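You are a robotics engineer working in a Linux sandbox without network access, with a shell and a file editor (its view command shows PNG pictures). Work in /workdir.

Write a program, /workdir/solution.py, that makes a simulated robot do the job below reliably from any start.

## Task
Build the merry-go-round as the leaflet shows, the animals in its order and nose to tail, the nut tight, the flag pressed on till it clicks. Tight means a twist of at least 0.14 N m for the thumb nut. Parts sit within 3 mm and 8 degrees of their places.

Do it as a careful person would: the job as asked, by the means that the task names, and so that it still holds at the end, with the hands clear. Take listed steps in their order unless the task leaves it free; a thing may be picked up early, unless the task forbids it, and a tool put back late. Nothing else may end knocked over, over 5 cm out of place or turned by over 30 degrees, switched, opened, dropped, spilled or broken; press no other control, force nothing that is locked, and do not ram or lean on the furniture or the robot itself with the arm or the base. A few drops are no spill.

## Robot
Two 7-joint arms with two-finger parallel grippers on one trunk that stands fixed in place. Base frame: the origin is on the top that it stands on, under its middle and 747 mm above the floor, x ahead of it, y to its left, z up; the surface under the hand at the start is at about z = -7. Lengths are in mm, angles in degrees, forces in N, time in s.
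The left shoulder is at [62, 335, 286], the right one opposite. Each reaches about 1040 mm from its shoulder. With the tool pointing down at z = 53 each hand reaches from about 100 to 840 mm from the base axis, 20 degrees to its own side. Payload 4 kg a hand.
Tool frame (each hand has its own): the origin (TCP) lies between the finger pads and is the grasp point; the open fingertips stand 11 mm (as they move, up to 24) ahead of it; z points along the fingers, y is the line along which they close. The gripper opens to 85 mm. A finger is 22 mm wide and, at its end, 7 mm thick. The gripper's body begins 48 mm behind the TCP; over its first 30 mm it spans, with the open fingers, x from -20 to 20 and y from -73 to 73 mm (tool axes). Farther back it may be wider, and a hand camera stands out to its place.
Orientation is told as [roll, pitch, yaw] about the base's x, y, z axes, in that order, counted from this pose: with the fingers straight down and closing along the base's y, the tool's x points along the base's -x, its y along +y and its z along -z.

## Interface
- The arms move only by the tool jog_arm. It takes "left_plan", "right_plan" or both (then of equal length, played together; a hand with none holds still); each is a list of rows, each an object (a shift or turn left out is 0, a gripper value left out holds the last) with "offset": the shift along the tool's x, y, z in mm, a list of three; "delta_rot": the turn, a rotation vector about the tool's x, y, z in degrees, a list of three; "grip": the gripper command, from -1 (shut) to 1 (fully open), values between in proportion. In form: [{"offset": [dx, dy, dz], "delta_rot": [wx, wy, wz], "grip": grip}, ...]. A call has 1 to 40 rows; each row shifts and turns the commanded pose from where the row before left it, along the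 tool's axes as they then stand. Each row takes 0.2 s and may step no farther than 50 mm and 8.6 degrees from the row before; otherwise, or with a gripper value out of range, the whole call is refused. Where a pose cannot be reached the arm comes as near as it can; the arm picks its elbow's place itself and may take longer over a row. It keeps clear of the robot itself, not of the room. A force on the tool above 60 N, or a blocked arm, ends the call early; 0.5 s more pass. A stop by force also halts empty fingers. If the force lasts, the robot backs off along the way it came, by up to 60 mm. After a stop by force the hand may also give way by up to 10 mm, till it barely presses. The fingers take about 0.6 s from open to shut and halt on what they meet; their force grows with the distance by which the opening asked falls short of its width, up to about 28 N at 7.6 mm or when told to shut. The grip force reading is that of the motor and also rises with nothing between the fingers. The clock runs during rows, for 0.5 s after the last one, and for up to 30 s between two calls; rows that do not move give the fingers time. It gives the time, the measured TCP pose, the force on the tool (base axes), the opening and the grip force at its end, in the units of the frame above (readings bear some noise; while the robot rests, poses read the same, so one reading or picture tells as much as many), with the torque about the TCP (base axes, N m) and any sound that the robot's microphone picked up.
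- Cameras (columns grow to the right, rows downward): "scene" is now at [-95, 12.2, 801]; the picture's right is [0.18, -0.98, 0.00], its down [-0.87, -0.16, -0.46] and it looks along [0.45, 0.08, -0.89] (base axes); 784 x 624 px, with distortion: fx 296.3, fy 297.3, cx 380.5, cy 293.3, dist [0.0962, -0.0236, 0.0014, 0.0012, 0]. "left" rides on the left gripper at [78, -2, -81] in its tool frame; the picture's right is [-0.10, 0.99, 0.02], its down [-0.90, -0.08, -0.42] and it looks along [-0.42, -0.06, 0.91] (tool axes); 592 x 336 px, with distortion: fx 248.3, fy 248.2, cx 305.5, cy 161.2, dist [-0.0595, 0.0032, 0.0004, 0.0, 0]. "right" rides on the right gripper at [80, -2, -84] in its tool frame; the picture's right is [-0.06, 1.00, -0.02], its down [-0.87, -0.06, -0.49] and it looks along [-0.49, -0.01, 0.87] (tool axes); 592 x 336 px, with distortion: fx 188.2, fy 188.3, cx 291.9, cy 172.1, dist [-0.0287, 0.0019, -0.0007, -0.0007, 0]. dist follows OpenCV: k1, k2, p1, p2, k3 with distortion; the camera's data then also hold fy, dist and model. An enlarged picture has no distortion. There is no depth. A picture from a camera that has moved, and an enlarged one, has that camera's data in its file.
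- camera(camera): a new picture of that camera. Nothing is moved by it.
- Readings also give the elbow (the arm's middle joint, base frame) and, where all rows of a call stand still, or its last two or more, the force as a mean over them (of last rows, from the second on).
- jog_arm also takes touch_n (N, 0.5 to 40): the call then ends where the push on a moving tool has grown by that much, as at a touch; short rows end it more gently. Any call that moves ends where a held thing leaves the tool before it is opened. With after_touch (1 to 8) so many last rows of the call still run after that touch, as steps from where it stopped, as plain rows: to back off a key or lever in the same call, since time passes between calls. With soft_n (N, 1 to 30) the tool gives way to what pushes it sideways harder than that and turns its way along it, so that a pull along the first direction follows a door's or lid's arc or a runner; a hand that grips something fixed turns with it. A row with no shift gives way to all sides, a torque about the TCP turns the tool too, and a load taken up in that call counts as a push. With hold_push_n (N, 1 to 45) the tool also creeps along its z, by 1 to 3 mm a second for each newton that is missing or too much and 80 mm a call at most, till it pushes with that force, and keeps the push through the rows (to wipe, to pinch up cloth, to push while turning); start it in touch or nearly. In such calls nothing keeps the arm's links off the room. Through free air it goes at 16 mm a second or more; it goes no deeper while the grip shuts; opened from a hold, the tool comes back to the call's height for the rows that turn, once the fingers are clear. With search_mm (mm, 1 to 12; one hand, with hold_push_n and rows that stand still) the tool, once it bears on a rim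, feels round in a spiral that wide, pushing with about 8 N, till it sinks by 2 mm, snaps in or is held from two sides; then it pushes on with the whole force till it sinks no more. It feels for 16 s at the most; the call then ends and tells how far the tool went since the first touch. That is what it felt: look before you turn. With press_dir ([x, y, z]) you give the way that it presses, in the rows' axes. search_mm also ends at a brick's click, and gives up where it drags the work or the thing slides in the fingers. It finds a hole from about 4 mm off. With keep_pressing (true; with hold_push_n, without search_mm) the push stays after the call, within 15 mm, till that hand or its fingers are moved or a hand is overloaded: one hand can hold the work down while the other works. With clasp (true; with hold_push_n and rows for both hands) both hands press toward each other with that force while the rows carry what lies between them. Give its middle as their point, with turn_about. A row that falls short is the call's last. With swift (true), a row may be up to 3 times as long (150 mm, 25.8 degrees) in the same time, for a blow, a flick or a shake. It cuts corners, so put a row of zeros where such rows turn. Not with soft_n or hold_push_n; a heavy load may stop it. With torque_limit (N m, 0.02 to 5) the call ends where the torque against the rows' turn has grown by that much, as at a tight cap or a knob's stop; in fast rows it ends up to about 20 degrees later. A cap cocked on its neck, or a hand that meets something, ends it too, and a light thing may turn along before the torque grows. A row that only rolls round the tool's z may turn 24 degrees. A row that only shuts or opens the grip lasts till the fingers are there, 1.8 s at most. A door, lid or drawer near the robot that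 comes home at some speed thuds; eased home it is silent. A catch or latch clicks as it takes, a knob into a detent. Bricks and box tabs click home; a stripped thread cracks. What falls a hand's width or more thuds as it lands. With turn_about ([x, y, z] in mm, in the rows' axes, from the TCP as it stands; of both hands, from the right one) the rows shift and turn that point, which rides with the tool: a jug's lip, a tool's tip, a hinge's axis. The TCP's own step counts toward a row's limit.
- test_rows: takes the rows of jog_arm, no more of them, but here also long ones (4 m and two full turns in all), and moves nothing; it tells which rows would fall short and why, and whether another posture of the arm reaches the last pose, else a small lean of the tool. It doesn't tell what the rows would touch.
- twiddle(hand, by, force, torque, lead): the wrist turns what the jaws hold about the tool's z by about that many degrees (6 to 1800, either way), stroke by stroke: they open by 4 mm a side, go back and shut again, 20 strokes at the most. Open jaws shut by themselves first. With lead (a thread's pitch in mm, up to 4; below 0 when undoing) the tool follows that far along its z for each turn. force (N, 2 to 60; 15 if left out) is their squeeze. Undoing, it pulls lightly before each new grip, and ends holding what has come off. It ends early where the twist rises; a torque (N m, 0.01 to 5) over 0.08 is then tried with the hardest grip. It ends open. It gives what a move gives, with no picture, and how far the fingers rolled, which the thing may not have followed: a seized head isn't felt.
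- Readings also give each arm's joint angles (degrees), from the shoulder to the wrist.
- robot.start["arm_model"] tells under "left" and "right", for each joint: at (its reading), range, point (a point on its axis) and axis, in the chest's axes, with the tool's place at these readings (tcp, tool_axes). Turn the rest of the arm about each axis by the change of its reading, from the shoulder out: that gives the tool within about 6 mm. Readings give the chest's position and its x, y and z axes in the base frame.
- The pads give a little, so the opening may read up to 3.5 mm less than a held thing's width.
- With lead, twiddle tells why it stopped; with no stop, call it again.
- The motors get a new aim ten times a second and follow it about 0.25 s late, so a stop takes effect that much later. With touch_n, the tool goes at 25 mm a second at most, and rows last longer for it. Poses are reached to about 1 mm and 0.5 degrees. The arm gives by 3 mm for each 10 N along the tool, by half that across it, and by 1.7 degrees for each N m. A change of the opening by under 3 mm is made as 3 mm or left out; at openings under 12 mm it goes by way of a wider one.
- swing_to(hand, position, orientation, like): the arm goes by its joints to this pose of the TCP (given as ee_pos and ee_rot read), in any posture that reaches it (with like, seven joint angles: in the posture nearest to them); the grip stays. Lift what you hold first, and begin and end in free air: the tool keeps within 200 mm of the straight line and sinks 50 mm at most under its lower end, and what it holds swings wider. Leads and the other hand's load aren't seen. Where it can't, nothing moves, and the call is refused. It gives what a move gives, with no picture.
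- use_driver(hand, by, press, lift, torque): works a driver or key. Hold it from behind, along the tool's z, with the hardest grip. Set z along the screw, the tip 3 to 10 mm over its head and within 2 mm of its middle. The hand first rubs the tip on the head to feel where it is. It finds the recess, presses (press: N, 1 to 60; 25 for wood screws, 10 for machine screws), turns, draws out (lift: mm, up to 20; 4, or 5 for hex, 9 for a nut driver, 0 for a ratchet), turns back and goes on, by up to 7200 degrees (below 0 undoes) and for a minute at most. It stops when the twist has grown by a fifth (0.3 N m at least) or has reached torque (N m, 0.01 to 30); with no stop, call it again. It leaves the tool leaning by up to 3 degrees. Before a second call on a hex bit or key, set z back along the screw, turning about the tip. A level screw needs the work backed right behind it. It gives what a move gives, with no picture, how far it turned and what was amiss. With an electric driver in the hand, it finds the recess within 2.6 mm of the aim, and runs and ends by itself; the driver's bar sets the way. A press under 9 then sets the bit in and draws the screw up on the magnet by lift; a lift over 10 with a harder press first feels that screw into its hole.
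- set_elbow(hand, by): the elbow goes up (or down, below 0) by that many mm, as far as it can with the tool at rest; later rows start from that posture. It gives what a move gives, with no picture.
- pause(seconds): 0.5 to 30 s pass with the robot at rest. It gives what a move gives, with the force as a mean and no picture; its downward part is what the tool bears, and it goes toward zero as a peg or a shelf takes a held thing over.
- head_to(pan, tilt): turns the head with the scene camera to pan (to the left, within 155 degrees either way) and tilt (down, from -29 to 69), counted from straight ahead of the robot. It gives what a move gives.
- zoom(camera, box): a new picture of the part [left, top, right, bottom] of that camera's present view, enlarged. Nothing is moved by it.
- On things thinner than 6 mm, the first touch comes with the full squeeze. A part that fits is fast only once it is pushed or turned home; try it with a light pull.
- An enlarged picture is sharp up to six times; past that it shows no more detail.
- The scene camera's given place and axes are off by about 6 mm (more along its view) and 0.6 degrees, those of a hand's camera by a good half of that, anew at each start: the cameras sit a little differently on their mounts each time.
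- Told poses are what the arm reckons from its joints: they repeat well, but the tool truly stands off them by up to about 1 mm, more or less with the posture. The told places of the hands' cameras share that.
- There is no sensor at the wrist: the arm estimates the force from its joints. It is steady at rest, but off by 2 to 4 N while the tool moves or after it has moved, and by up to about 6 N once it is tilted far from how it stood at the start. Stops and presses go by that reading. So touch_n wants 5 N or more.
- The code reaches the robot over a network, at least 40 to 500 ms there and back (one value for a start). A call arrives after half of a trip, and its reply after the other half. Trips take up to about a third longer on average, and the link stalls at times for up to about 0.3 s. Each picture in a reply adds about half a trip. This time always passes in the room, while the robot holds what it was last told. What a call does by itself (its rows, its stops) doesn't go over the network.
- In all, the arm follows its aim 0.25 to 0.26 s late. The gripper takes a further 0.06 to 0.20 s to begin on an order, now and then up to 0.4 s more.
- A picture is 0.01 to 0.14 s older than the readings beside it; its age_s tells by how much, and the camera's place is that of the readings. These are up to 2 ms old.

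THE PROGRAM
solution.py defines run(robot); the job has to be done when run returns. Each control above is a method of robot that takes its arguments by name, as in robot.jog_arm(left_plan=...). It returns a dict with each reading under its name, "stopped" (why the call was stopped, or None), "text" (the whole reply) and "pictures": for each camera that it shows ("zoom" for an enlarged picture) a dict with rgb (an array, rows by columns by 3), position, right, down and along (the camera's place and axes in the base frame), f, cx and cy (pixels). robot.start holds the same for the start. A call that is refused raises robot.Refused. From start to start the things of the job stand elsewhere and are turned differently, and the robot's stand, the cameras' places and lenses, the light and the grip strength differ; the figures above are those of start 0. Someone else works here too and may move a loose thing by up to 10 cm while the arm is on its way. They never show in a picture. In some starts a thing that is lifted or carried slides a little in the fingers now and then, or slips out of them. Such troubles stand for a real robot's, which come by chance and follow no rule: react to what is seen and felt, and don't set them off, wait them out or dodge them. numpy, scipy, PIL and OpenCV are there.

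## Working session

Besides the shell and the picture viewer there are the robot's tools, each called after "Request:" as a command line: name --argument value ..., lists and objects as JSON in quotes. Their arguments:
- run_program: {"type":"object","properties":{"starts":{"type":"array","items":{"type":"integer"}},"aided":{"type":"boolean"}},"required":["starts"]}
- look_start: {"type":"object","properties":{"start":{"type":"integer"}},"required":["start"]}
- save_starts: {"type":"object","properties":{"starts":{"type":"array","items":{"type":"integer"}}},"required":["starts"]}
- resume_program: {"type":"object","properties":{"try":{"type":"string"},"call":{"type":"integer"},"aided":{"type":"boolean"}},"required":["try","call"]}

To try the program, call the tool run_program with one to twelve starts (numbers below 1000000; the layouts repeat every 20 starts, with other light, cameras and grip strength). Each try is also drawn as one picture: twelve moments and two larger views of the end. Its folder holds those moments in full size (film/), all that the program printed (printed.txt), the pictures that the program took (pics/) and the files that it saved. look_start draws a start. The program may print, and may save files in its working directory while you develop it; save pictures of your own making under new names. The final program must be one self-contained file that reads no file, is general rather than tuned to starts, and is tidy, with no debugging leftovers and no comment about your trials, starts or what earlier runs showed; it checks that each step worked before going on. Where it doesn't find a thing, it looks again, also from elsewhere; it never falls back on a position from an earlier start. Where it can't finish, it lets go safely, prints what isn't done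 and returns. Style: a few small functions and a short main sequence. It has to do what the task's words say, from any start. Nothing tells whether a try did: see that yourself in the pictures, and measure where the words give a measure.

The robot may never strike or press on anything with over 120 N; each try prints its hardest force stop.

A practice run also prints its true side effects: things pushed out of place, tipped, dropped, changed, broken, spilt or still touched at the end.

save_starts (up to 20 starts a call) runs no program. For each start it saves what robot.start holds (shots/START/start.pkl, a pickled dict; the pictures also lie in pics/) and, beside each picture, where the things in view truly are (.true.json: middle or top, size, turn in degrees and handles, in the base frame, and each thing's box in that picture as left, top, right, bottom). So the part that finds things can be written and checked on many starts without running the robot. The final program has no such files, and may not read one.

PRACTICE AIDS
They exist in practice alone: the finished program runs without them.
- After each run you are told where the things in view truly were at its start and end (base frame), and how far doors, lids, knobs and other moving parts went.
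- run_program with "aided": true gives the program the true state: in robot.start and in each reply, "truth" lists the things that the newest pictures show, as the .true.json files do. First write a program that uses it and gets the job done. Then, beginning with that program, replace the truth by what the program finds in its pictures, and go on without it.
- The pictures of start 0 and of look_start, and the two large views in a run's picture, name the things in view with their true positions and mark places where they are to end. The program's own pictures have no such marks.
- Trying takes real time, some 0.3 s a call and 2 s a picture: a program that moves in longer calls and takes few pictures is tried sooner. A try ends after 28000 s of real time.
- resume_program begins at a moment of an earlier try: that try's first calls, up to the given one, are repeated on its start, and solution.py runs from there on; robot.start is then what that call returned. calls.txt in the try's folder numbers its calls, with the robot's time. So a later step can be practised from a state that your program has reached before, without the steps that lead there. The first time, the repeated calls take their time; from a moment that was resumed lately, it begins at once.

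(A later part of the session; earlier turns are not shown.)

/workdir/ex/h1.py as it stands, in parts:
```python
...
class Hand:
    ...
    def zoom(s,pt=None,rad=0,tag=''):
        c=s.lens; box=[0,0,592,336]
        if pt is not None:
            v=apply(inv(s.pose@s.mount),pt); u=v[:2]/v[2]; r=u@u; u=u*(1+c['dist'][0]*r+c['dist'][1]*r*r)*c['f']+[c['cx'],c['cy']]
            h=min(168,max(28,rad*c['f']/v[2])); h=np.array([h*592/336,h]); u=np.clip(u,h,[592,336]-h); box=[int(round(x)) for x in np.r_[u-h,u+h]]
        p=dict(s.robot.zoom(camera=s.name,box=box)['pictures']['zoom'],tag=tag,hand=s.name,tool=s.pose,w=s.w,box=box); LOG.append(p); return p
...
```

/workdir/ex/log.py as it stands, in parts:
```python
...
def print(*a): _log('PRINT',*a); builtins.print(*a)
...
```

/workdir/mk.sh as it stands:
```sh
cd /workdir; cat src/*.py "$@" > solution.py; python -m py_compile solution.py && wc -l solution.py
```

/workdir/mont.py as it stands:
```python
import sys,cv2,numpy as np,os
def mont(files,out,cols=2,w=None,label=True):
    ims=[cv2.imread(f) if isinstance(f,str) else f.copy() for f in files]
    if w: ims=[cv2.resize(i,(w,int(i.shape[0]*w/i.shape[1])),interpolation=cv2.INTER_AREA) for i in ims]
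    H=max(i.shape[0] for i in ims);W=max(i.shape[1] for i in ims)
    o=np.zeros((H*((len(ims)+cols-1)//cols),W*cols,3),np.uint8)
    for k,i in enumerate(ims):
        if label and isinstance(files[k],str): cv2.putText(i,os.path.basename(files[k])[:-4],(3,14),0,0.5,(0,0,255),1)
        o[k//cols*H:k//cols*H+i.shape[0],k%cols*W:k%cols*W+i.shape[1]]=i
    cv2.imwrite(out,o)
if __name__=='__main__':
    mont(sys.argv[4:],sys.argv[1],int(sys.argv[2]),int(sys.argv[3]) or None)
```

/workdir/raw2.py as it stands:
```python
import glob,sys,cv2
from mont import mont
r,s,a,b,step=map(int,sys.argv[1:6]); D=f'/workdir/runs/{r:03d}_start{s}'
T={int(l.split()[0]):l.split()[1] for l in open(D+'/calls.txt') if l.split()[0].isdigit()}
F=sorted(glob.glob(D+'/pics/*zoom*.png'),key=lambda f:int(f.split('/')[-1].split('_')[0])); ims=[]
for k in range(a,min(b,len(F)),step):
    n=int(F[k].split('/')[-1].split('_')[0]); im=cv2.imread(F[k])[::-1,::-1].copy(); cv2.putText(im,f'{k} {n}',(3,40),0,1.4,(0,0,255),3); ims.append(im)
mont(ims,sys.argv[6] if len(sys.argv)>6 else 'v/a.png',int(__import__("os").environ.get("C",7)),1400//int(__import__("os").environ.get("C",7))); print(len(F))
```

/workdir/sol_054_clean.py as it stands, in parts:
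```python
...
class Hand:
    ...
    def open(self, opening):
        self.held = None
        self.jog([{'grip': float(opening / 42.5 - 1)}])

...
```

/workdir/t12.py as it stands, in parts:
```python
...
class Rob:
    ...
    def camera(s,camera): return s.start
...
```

View /workdir/runs/054_start86/film.png

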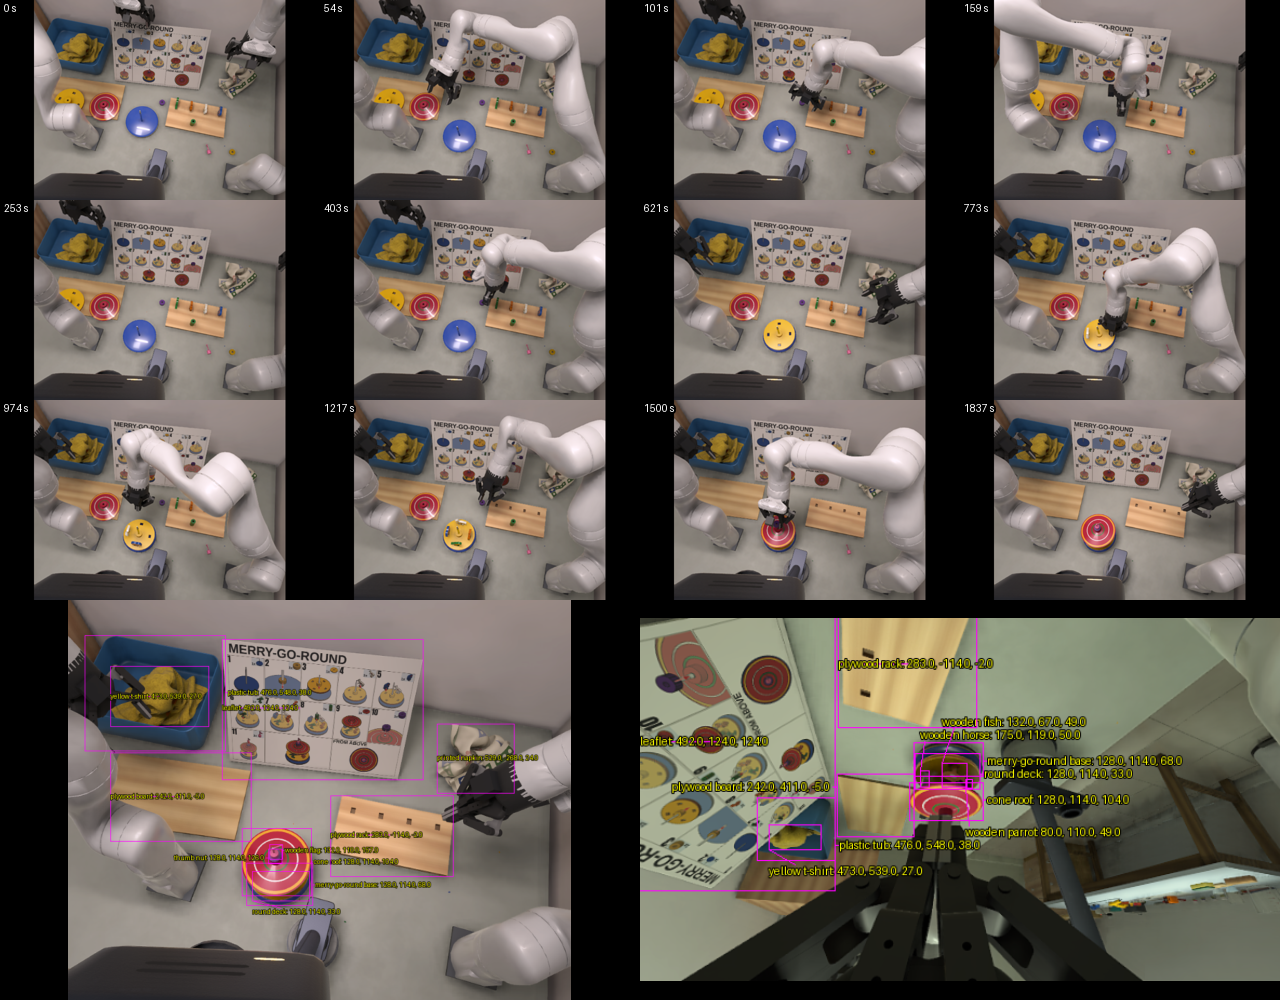

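```bash
cd /workdir && C=6 python raw2.py 54 86 213 243 1 v/a86.png; C=6 python raw2.py 54 92 187 217 1 v/a92.png
```

```text
239
213
```

View /workdir/v/a86.png

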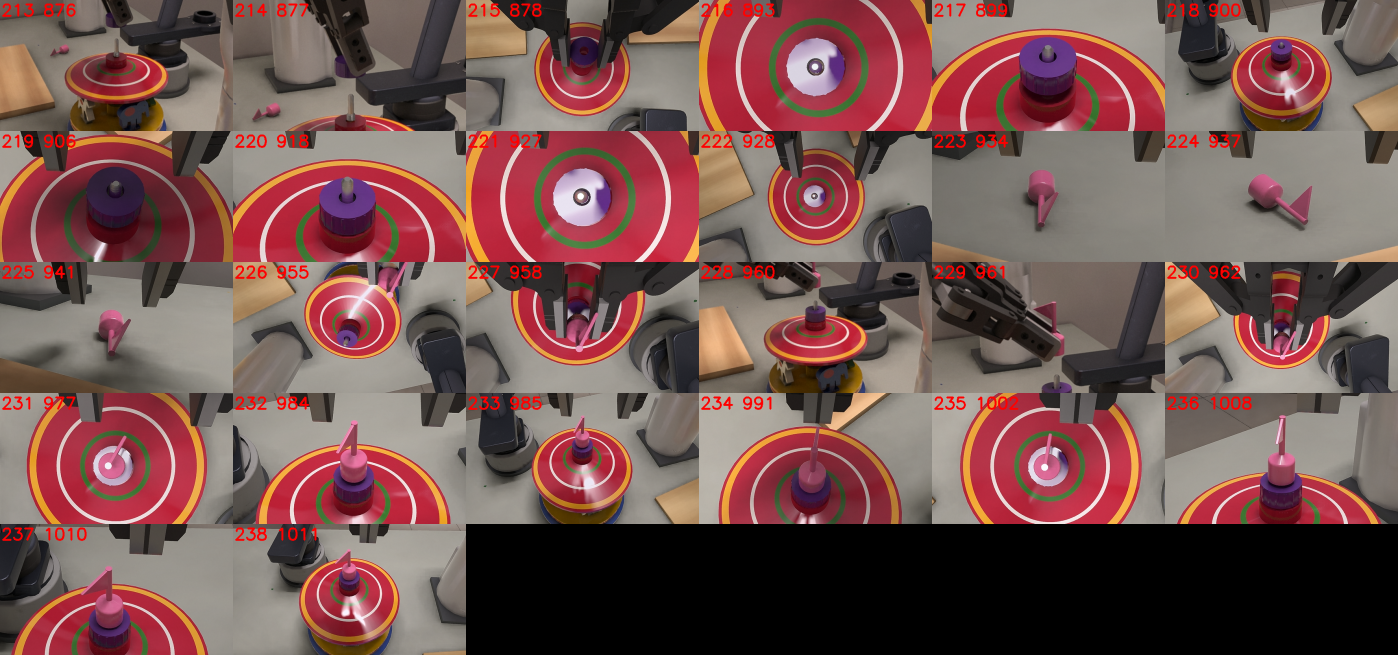

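View /workdir/v/a92.png

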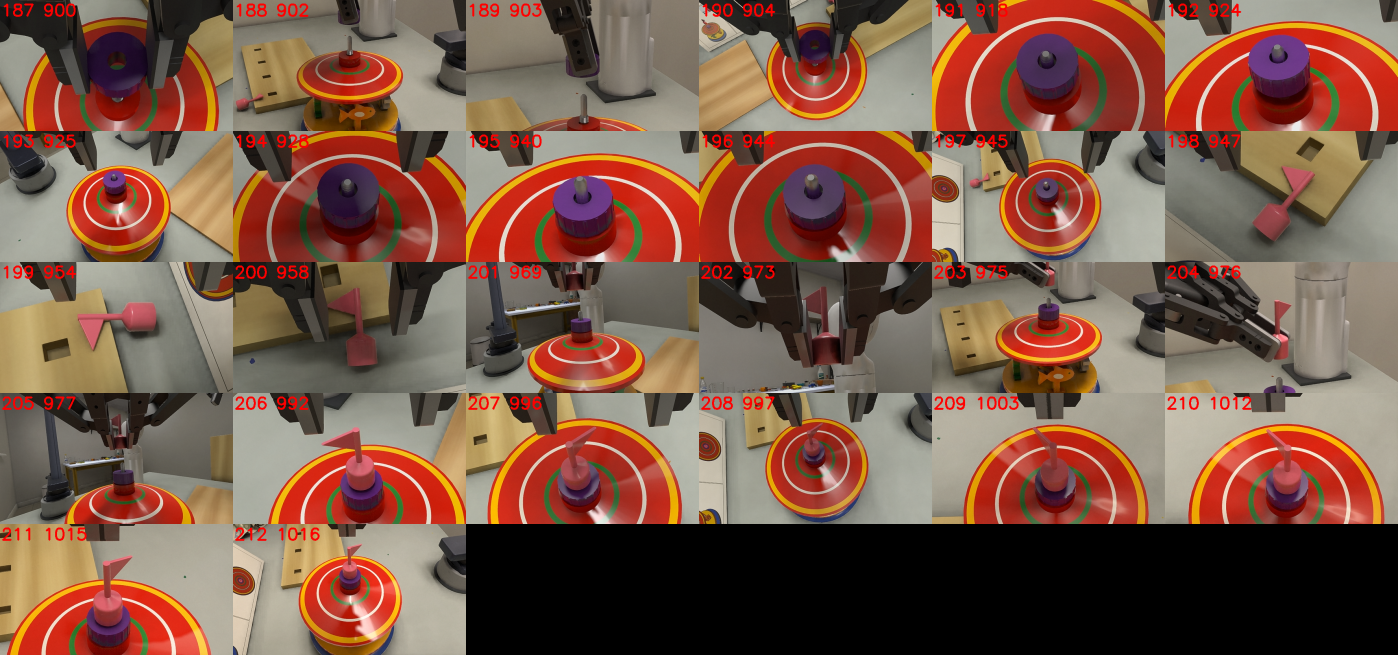

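```bash
cd /workdir; python - <<'E'
import glob,cv2
from mont import mont
D='/workdir/runs/054_start92'
F=sorted(glob.glob(D+'/pics/*zoom*.png'),key=lambda f:int(f.split('/')[-1].split('_')[0]))
ims=[cv2.imread(F[k])[::-1,::-1].copy() for k in (175,176,177,188,201,203)]
mont(ims,'v/b92.png',3,466)
E
cmp solution.py runs/054_start92/solution.py && echo same
```

```text
same
```

View /workdir/v/b92.png

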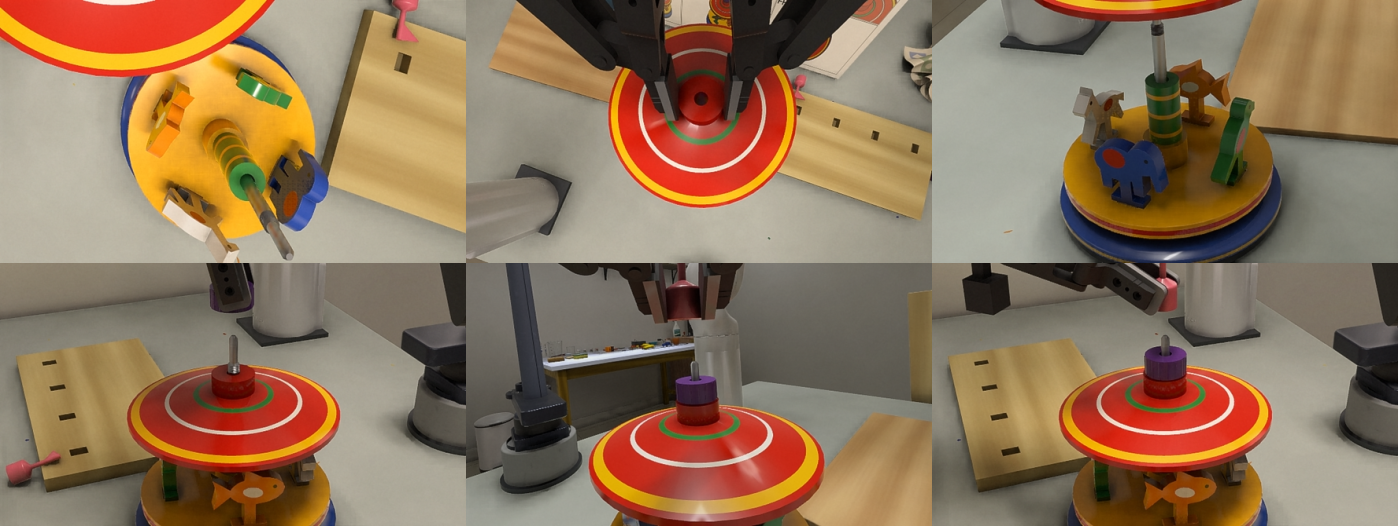

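View /workdir/runs/054_start91/film.png

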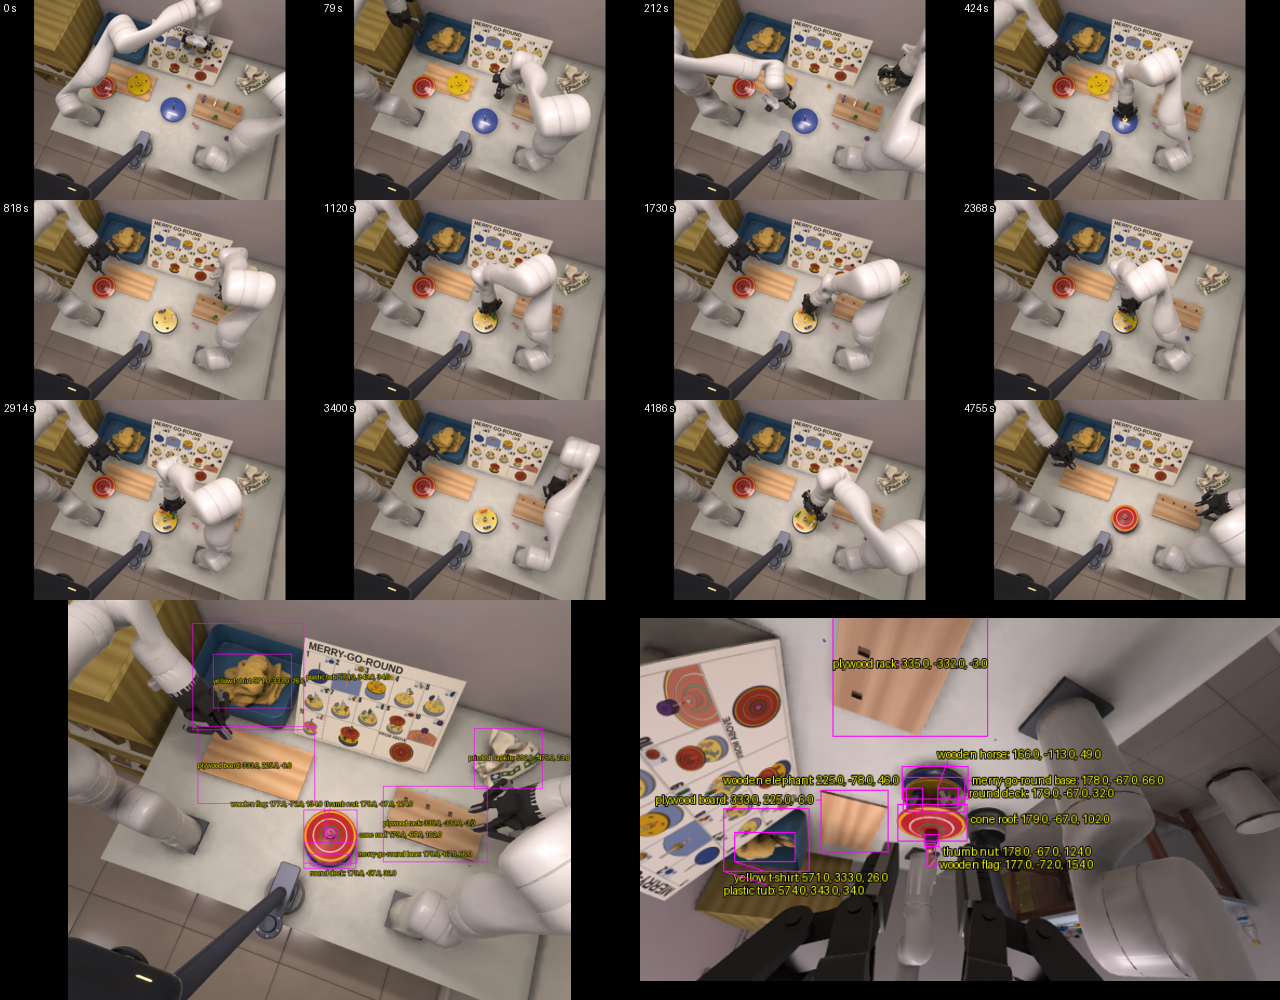

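```bash
cd /workdir && python - <<'E'
import glob,cv2,numpy as np
from mont import mont
ims=[]
for s in range(81,93):
    D=f'/workdir/runs/054_start{s}'
    F=sorted(glob.glob(D+'/pics/*zoom*.png'),key=lambda f:int(f.split('/')[-1].split('_')[0]))
    N=[int(f.split('/')[-1].split('_')[0]) for f in F]
    k=next(k for k in range(8,40) if N[k+5]-N[k]==5)
    while N[k+6]-N[k+5]==1: k+=1
    row=np.hstack([cv2.resize(cv2.imread(F[j]),(592,336))[:,110:482] for j in range(k+2,k+6)])
    cv2.putText(row,str(s),(3,320),0,2,(0,0,255),4); ims.append(row)
mont(ims,'v/leaf.png',2,700)
E
C=8 python raw2.py 54 91 140 196 1 v/a91.png
```

```text
616
```

View /workdir/v/leaf.png

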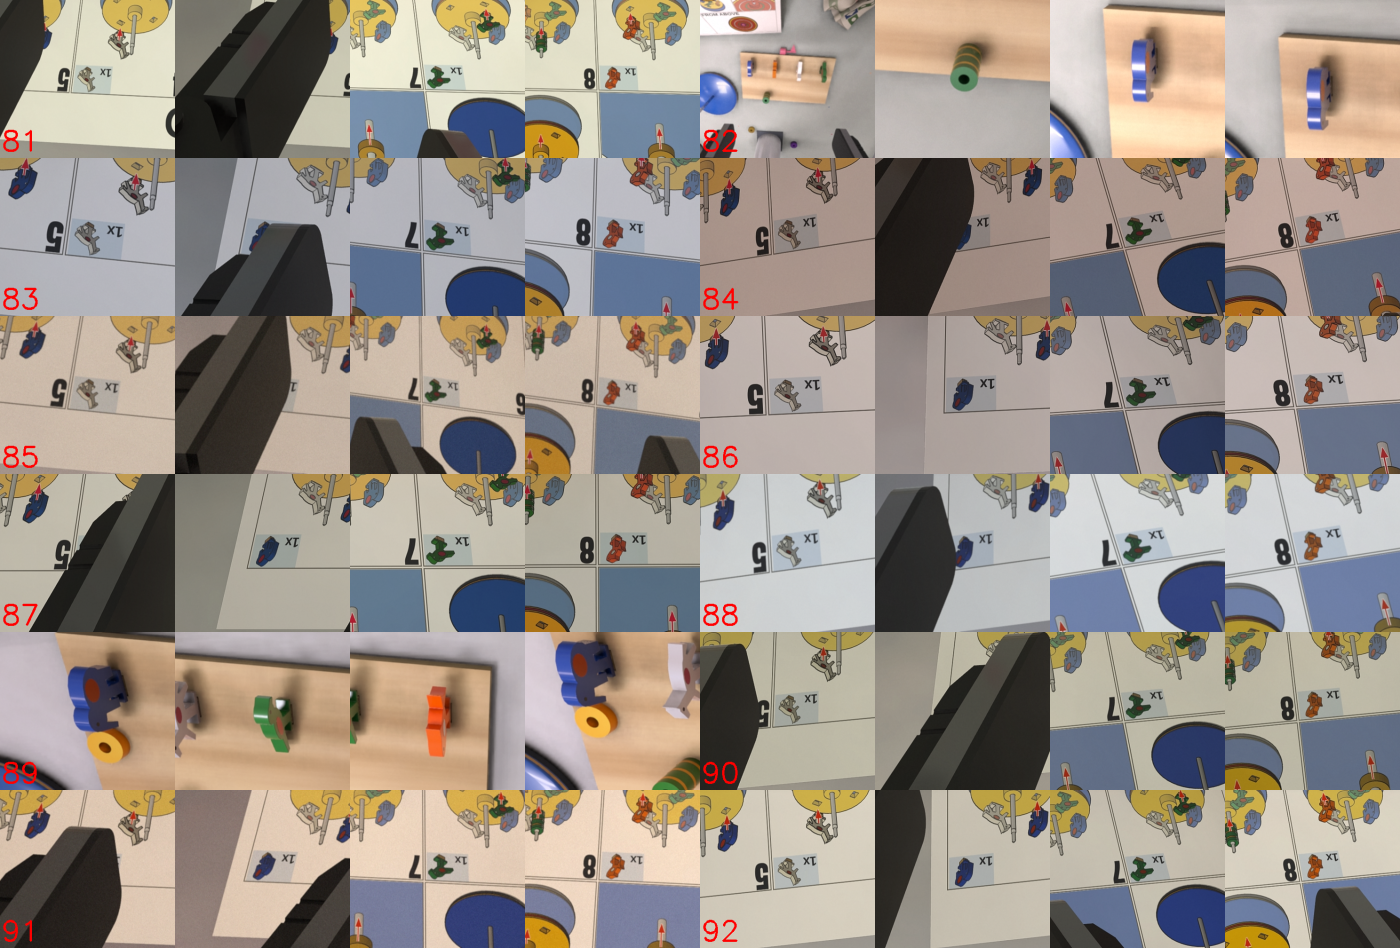

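View /workdir/v/a91.png

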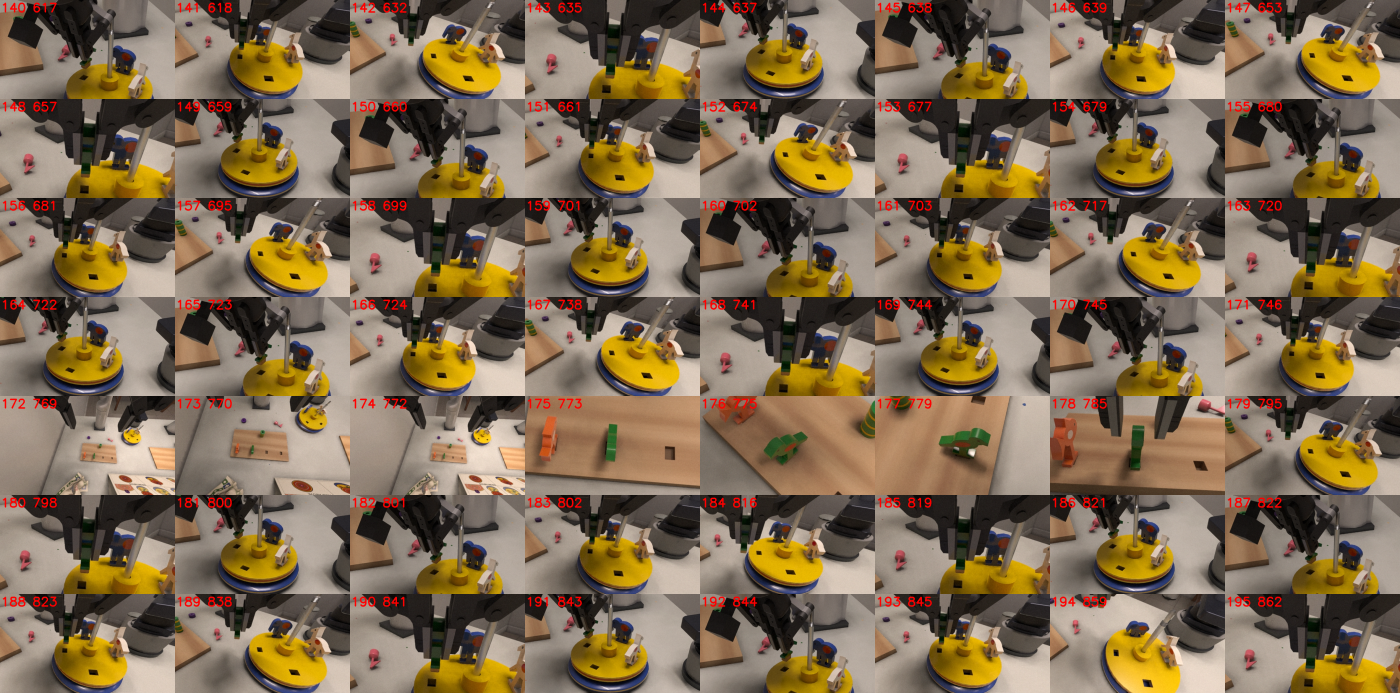

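```bash
cd /workdir && python - <<'E'
import glob,cv2,numpy as np
from mont import mont
def pics(s): return sorted(glob.glob(f'/workdir/runs/054_start{s}/pics/*zoom*.png'),key=lambda f:int(f.split('/')[-1].split('_')[0]))
ims=[]
for s in 82,89:
    F=pics(s)
    for k in range(12,20):
        im=cv2.imread(F[k]); cv2.putText(im,f'{s} {k}',(3,40),0,1.4,(0,0,255),3); ims.append(im)
mont(ims,'v/leaf.png',4,300)
F=pics(91)
mont([cv2.imread(F[k])[::-1,::-1].copy() for k in (113,114,115,116,118,120)],'v/a91.png',3,466)
L=[l.split() for l in open('runs/054_start91/calls.txt')]
Z=[l[0] for l in L if l[-1]=='zoom']
print(Z[108:125]); print([' '.join(l[:2]+l[3:]) for l in L[int(Z[112])-1:int(Z[122])]])
E
```

```text
['411', '424', '432', '438', '448', '451', '453', '454', '455', '469', '472', '474', '475', '476', '490', '493', '495']
['448 960.0 zoom', '449 963.9 jog_arm', '450 966.0 jog_arm', '451 966.4 zoom', '452 968.3 jog_arm', '453 968.6 zoom', '454 969.1 zoom', '455 971.3 zoom', '456 974.5 jog_arm', '457 975.6 jog_arm', '458 976.7 jog_arm', '459 977.8 jog_arm', '460 978.9 jog_arm', '461 979.9 jog_arm', '462 981.0 jog_arm', '463 982.1 jog_arm', '464 983.2 jog_arm', '465 985.6 jog_arm', '466 986.8 jog_arm', '467 989.2 jog_arm', '468 990.8 jog_arm', '469 991.2 zoom', '470 995.0 jog_arm', '471 997.2 jog_arm', '472 997.6 zoom', '473 998.9 jog_arm', '474 999.3 zoom', '475 999.8 zoom', '476 1001.8 zoom', '477 1005.0 jog_arm', '478 1006.1 jog_arm', '479 1007.1 jog_arm', '480 1008.2 jog_arm', '481 1009.3 jog_arm', '482 1010.4 jog_arm', '483 1011.5 jog_arm', '484 1012.6 jog_arm', '485 1013.7 jog_arm', '486 1016.1 jog_arm', '487 1017.3 jog_arm', '488 1019.7 jog_arm', '489 1021.2 jog_arm', '490 1021.6 zoom']
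```

View /workdir/v/leaf.png

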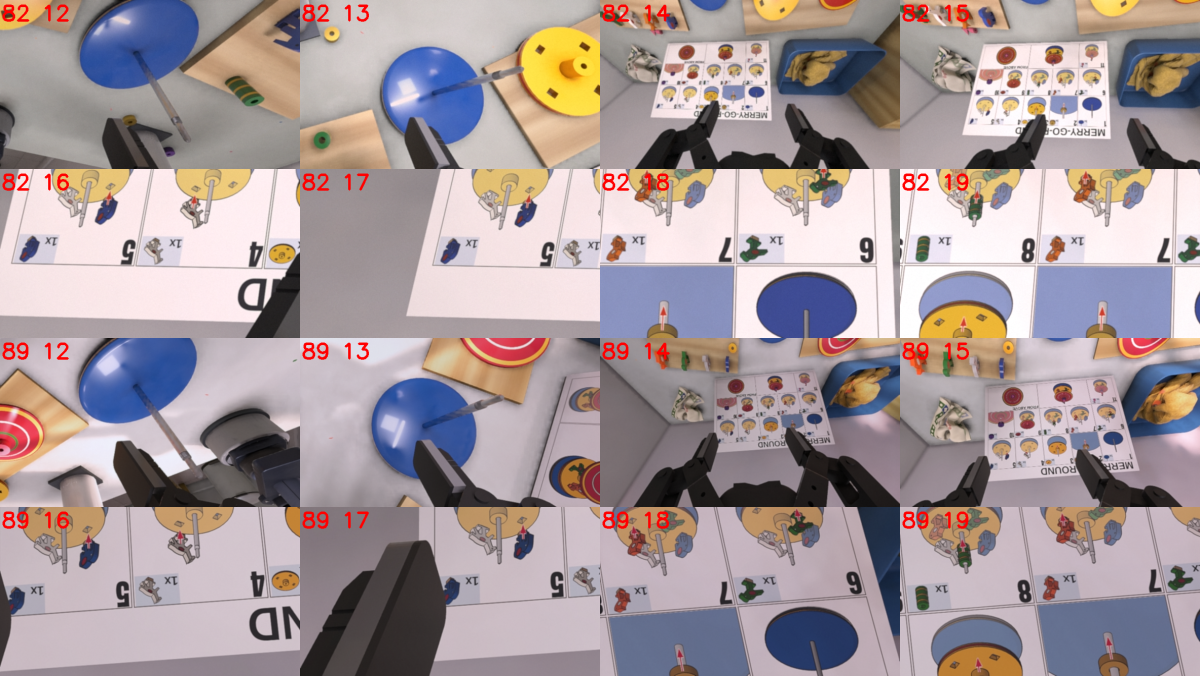

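View /workdir/v/a91.png

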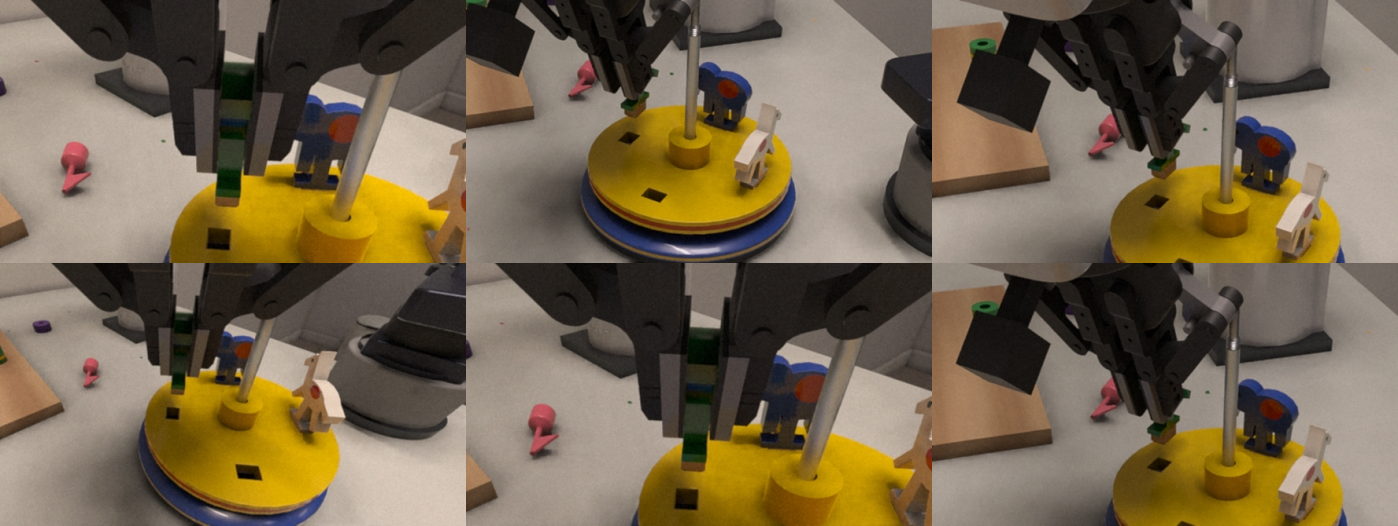

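```bash
cd /workdir && cat > ex/probe.py <<'E'

def run(robot):
    def show(tag):
        T = {}
        for c in 'right', 'left':
            T.update({t['name'].split()[-1]: t for t in robot.camera(camera=c)['truth']})
        print(tag, {n: (T[n]['centre'], T[n]['yaw'], T[n]['tilt']) for n in ('deck', 'parrot', 'horse', 'elephant') if n in T})
    print([robot.start[k] for k in ('right_ee_pos', 'right_ee_rot', 'right_contact_force', 'right_moment')])
    show('touch')
    robot.zoom(camera='left', box=[230, 50, 400, 150])
    robot.zoom(camera='right', box=[200, 170, 400, 290])
E
bash mk.sh ex/probe.py
```

```text
1613 solution.py
```

Request:
resume_program --try "054_start91" --call 465 --aided true

```text
start 91: the program ran to its end; ended at 988 s after 4 calls; force stops 0; side effects: mgr parrot is still touched; picture: runs/055_start91/film.png
truly, at the start (base frame, mm): merry-go-round base middle [257.0, -89.0, 66.0], turned -99.0 degrees; round deck middle [335.0, 155.0, 11.0], turned 132.0 degrees; cone roof middle [245.0, 347.0, 13.0], turned 57.0 degrees; wooden horse middle [372.0, -300.0, 24.0], turned -2.0 degrees; wooden elephant middle [369.0, -234.0, 22.0], turned -180.0 degrees; wooden parrot middle [371.0, -366.0, 23.0], turned 0.0 degrees; wooden fish middle [373.0, -432.0, 23.0], turned 177.0 degrees; brass collar middle [427.0, -131.0, -5.0], turned -15.0 degrees; wooden column middle [290.0, -324.0, 24.0], turned 177.0 degrees; thumb nut middle [205.0, -424.0, -3.0], turned 99.0 degrees; wooden flag middle [212.0, -235.0, 0.0], turned 138.0 degrees; leaflet middle [565.0, -53.0, 123.0], turned -88.0 degrees; printed napkin middle [592.0, -475.0, 23.0], its own corners [[629.0, -451.0, -2.0], [609.0, -548.0, 4.0],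 [512.0, -426.0, 35.0], [586.0, -391.0, -9.0]], 18% lying open; plywood rack middle [334.0, -333.0, -3.0], turned -90.0 degrees
truly, at the end (base frame, mm): merry-go-round base middle [178.0, -67.0, 66.0], turned -98.0 degrees; round deck middle [178.0, -67.0, 33.0], turned 44.0 degrees; cone roof middle [245.0, 347.0, 13.0], turned 57.0 degrees; wooden horse middle [146.0, -34.0, 52.0], turned -137.0 degrees; wooden elephant middle [146.0, -101.0, 46.0], turned -46.0 degrees; wooden parrot middle [208.0, -102.0, 55.0], turned 43.0 degrees; wooden fish middle [372.0, -432.0, 23.0], turned 177.0 degrees; wooden column middle [290.0, -324.0, 24.0], turned 177.0 degrees; thumb nut middle [205.0, -424.0, -3.0], turned 99.0 degrees; wooden flag middle [212.0, -235.0, 0.0], turned 138.0 degrees; plywood rack middle [334.0, -333.0, -3.0], turned -90.0 degrees; plywood board middle [333.0, 226.0, -6.0], turned -89.0 degrees; leaflet middle [565.0, -53.0, 123.0], turned -88.0 degrees; yellow t-shirt middle [571.0, 333.0, 26.0], its own corners (two of the hem, then the upper outer ends) [[650.0, 339.0, -4.0], [578.0, 330.0, -4.0], [521.0, 431.0, -5.0], [627.0, 257.0, -5.0]], the middle of its top edge [487.0, 355.0, -1.0], 20% lying open; plastic tub middle [574.0, 343.0, 34.0], turned -89.0 degrees
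[[221.2, -88.3, 75.3], [0.4, -21.1, -136.8], [-1.1, -2.0, 2.3], [0.31, -0.09, -0.03]]
touch {'deck': ([178.0, -67.0, 33.0], 44.0, 3), 'parrot': ([208.0, -102.0, 55.0], 43.0, 1), 'horse': ([146.0, -34.0, 52.0], -137.0, 3), 'elephant': ([146.0, -101.0, 46.0], -46.0, 3)}
```

```bash
cd /workdir && bash mk.sh && cmp solution.py runs/054_start92/solution.py && echo restored; ls runs | tail -2; ls runs/055*/pics
```

```text
1602 solution.py
restored
054_start92
055_start91
522_right.json
522_right.png
523_left.json
523_left.png
524_zoom.json
524_zoom.png
525_zoom.json
525_zoom.png
```

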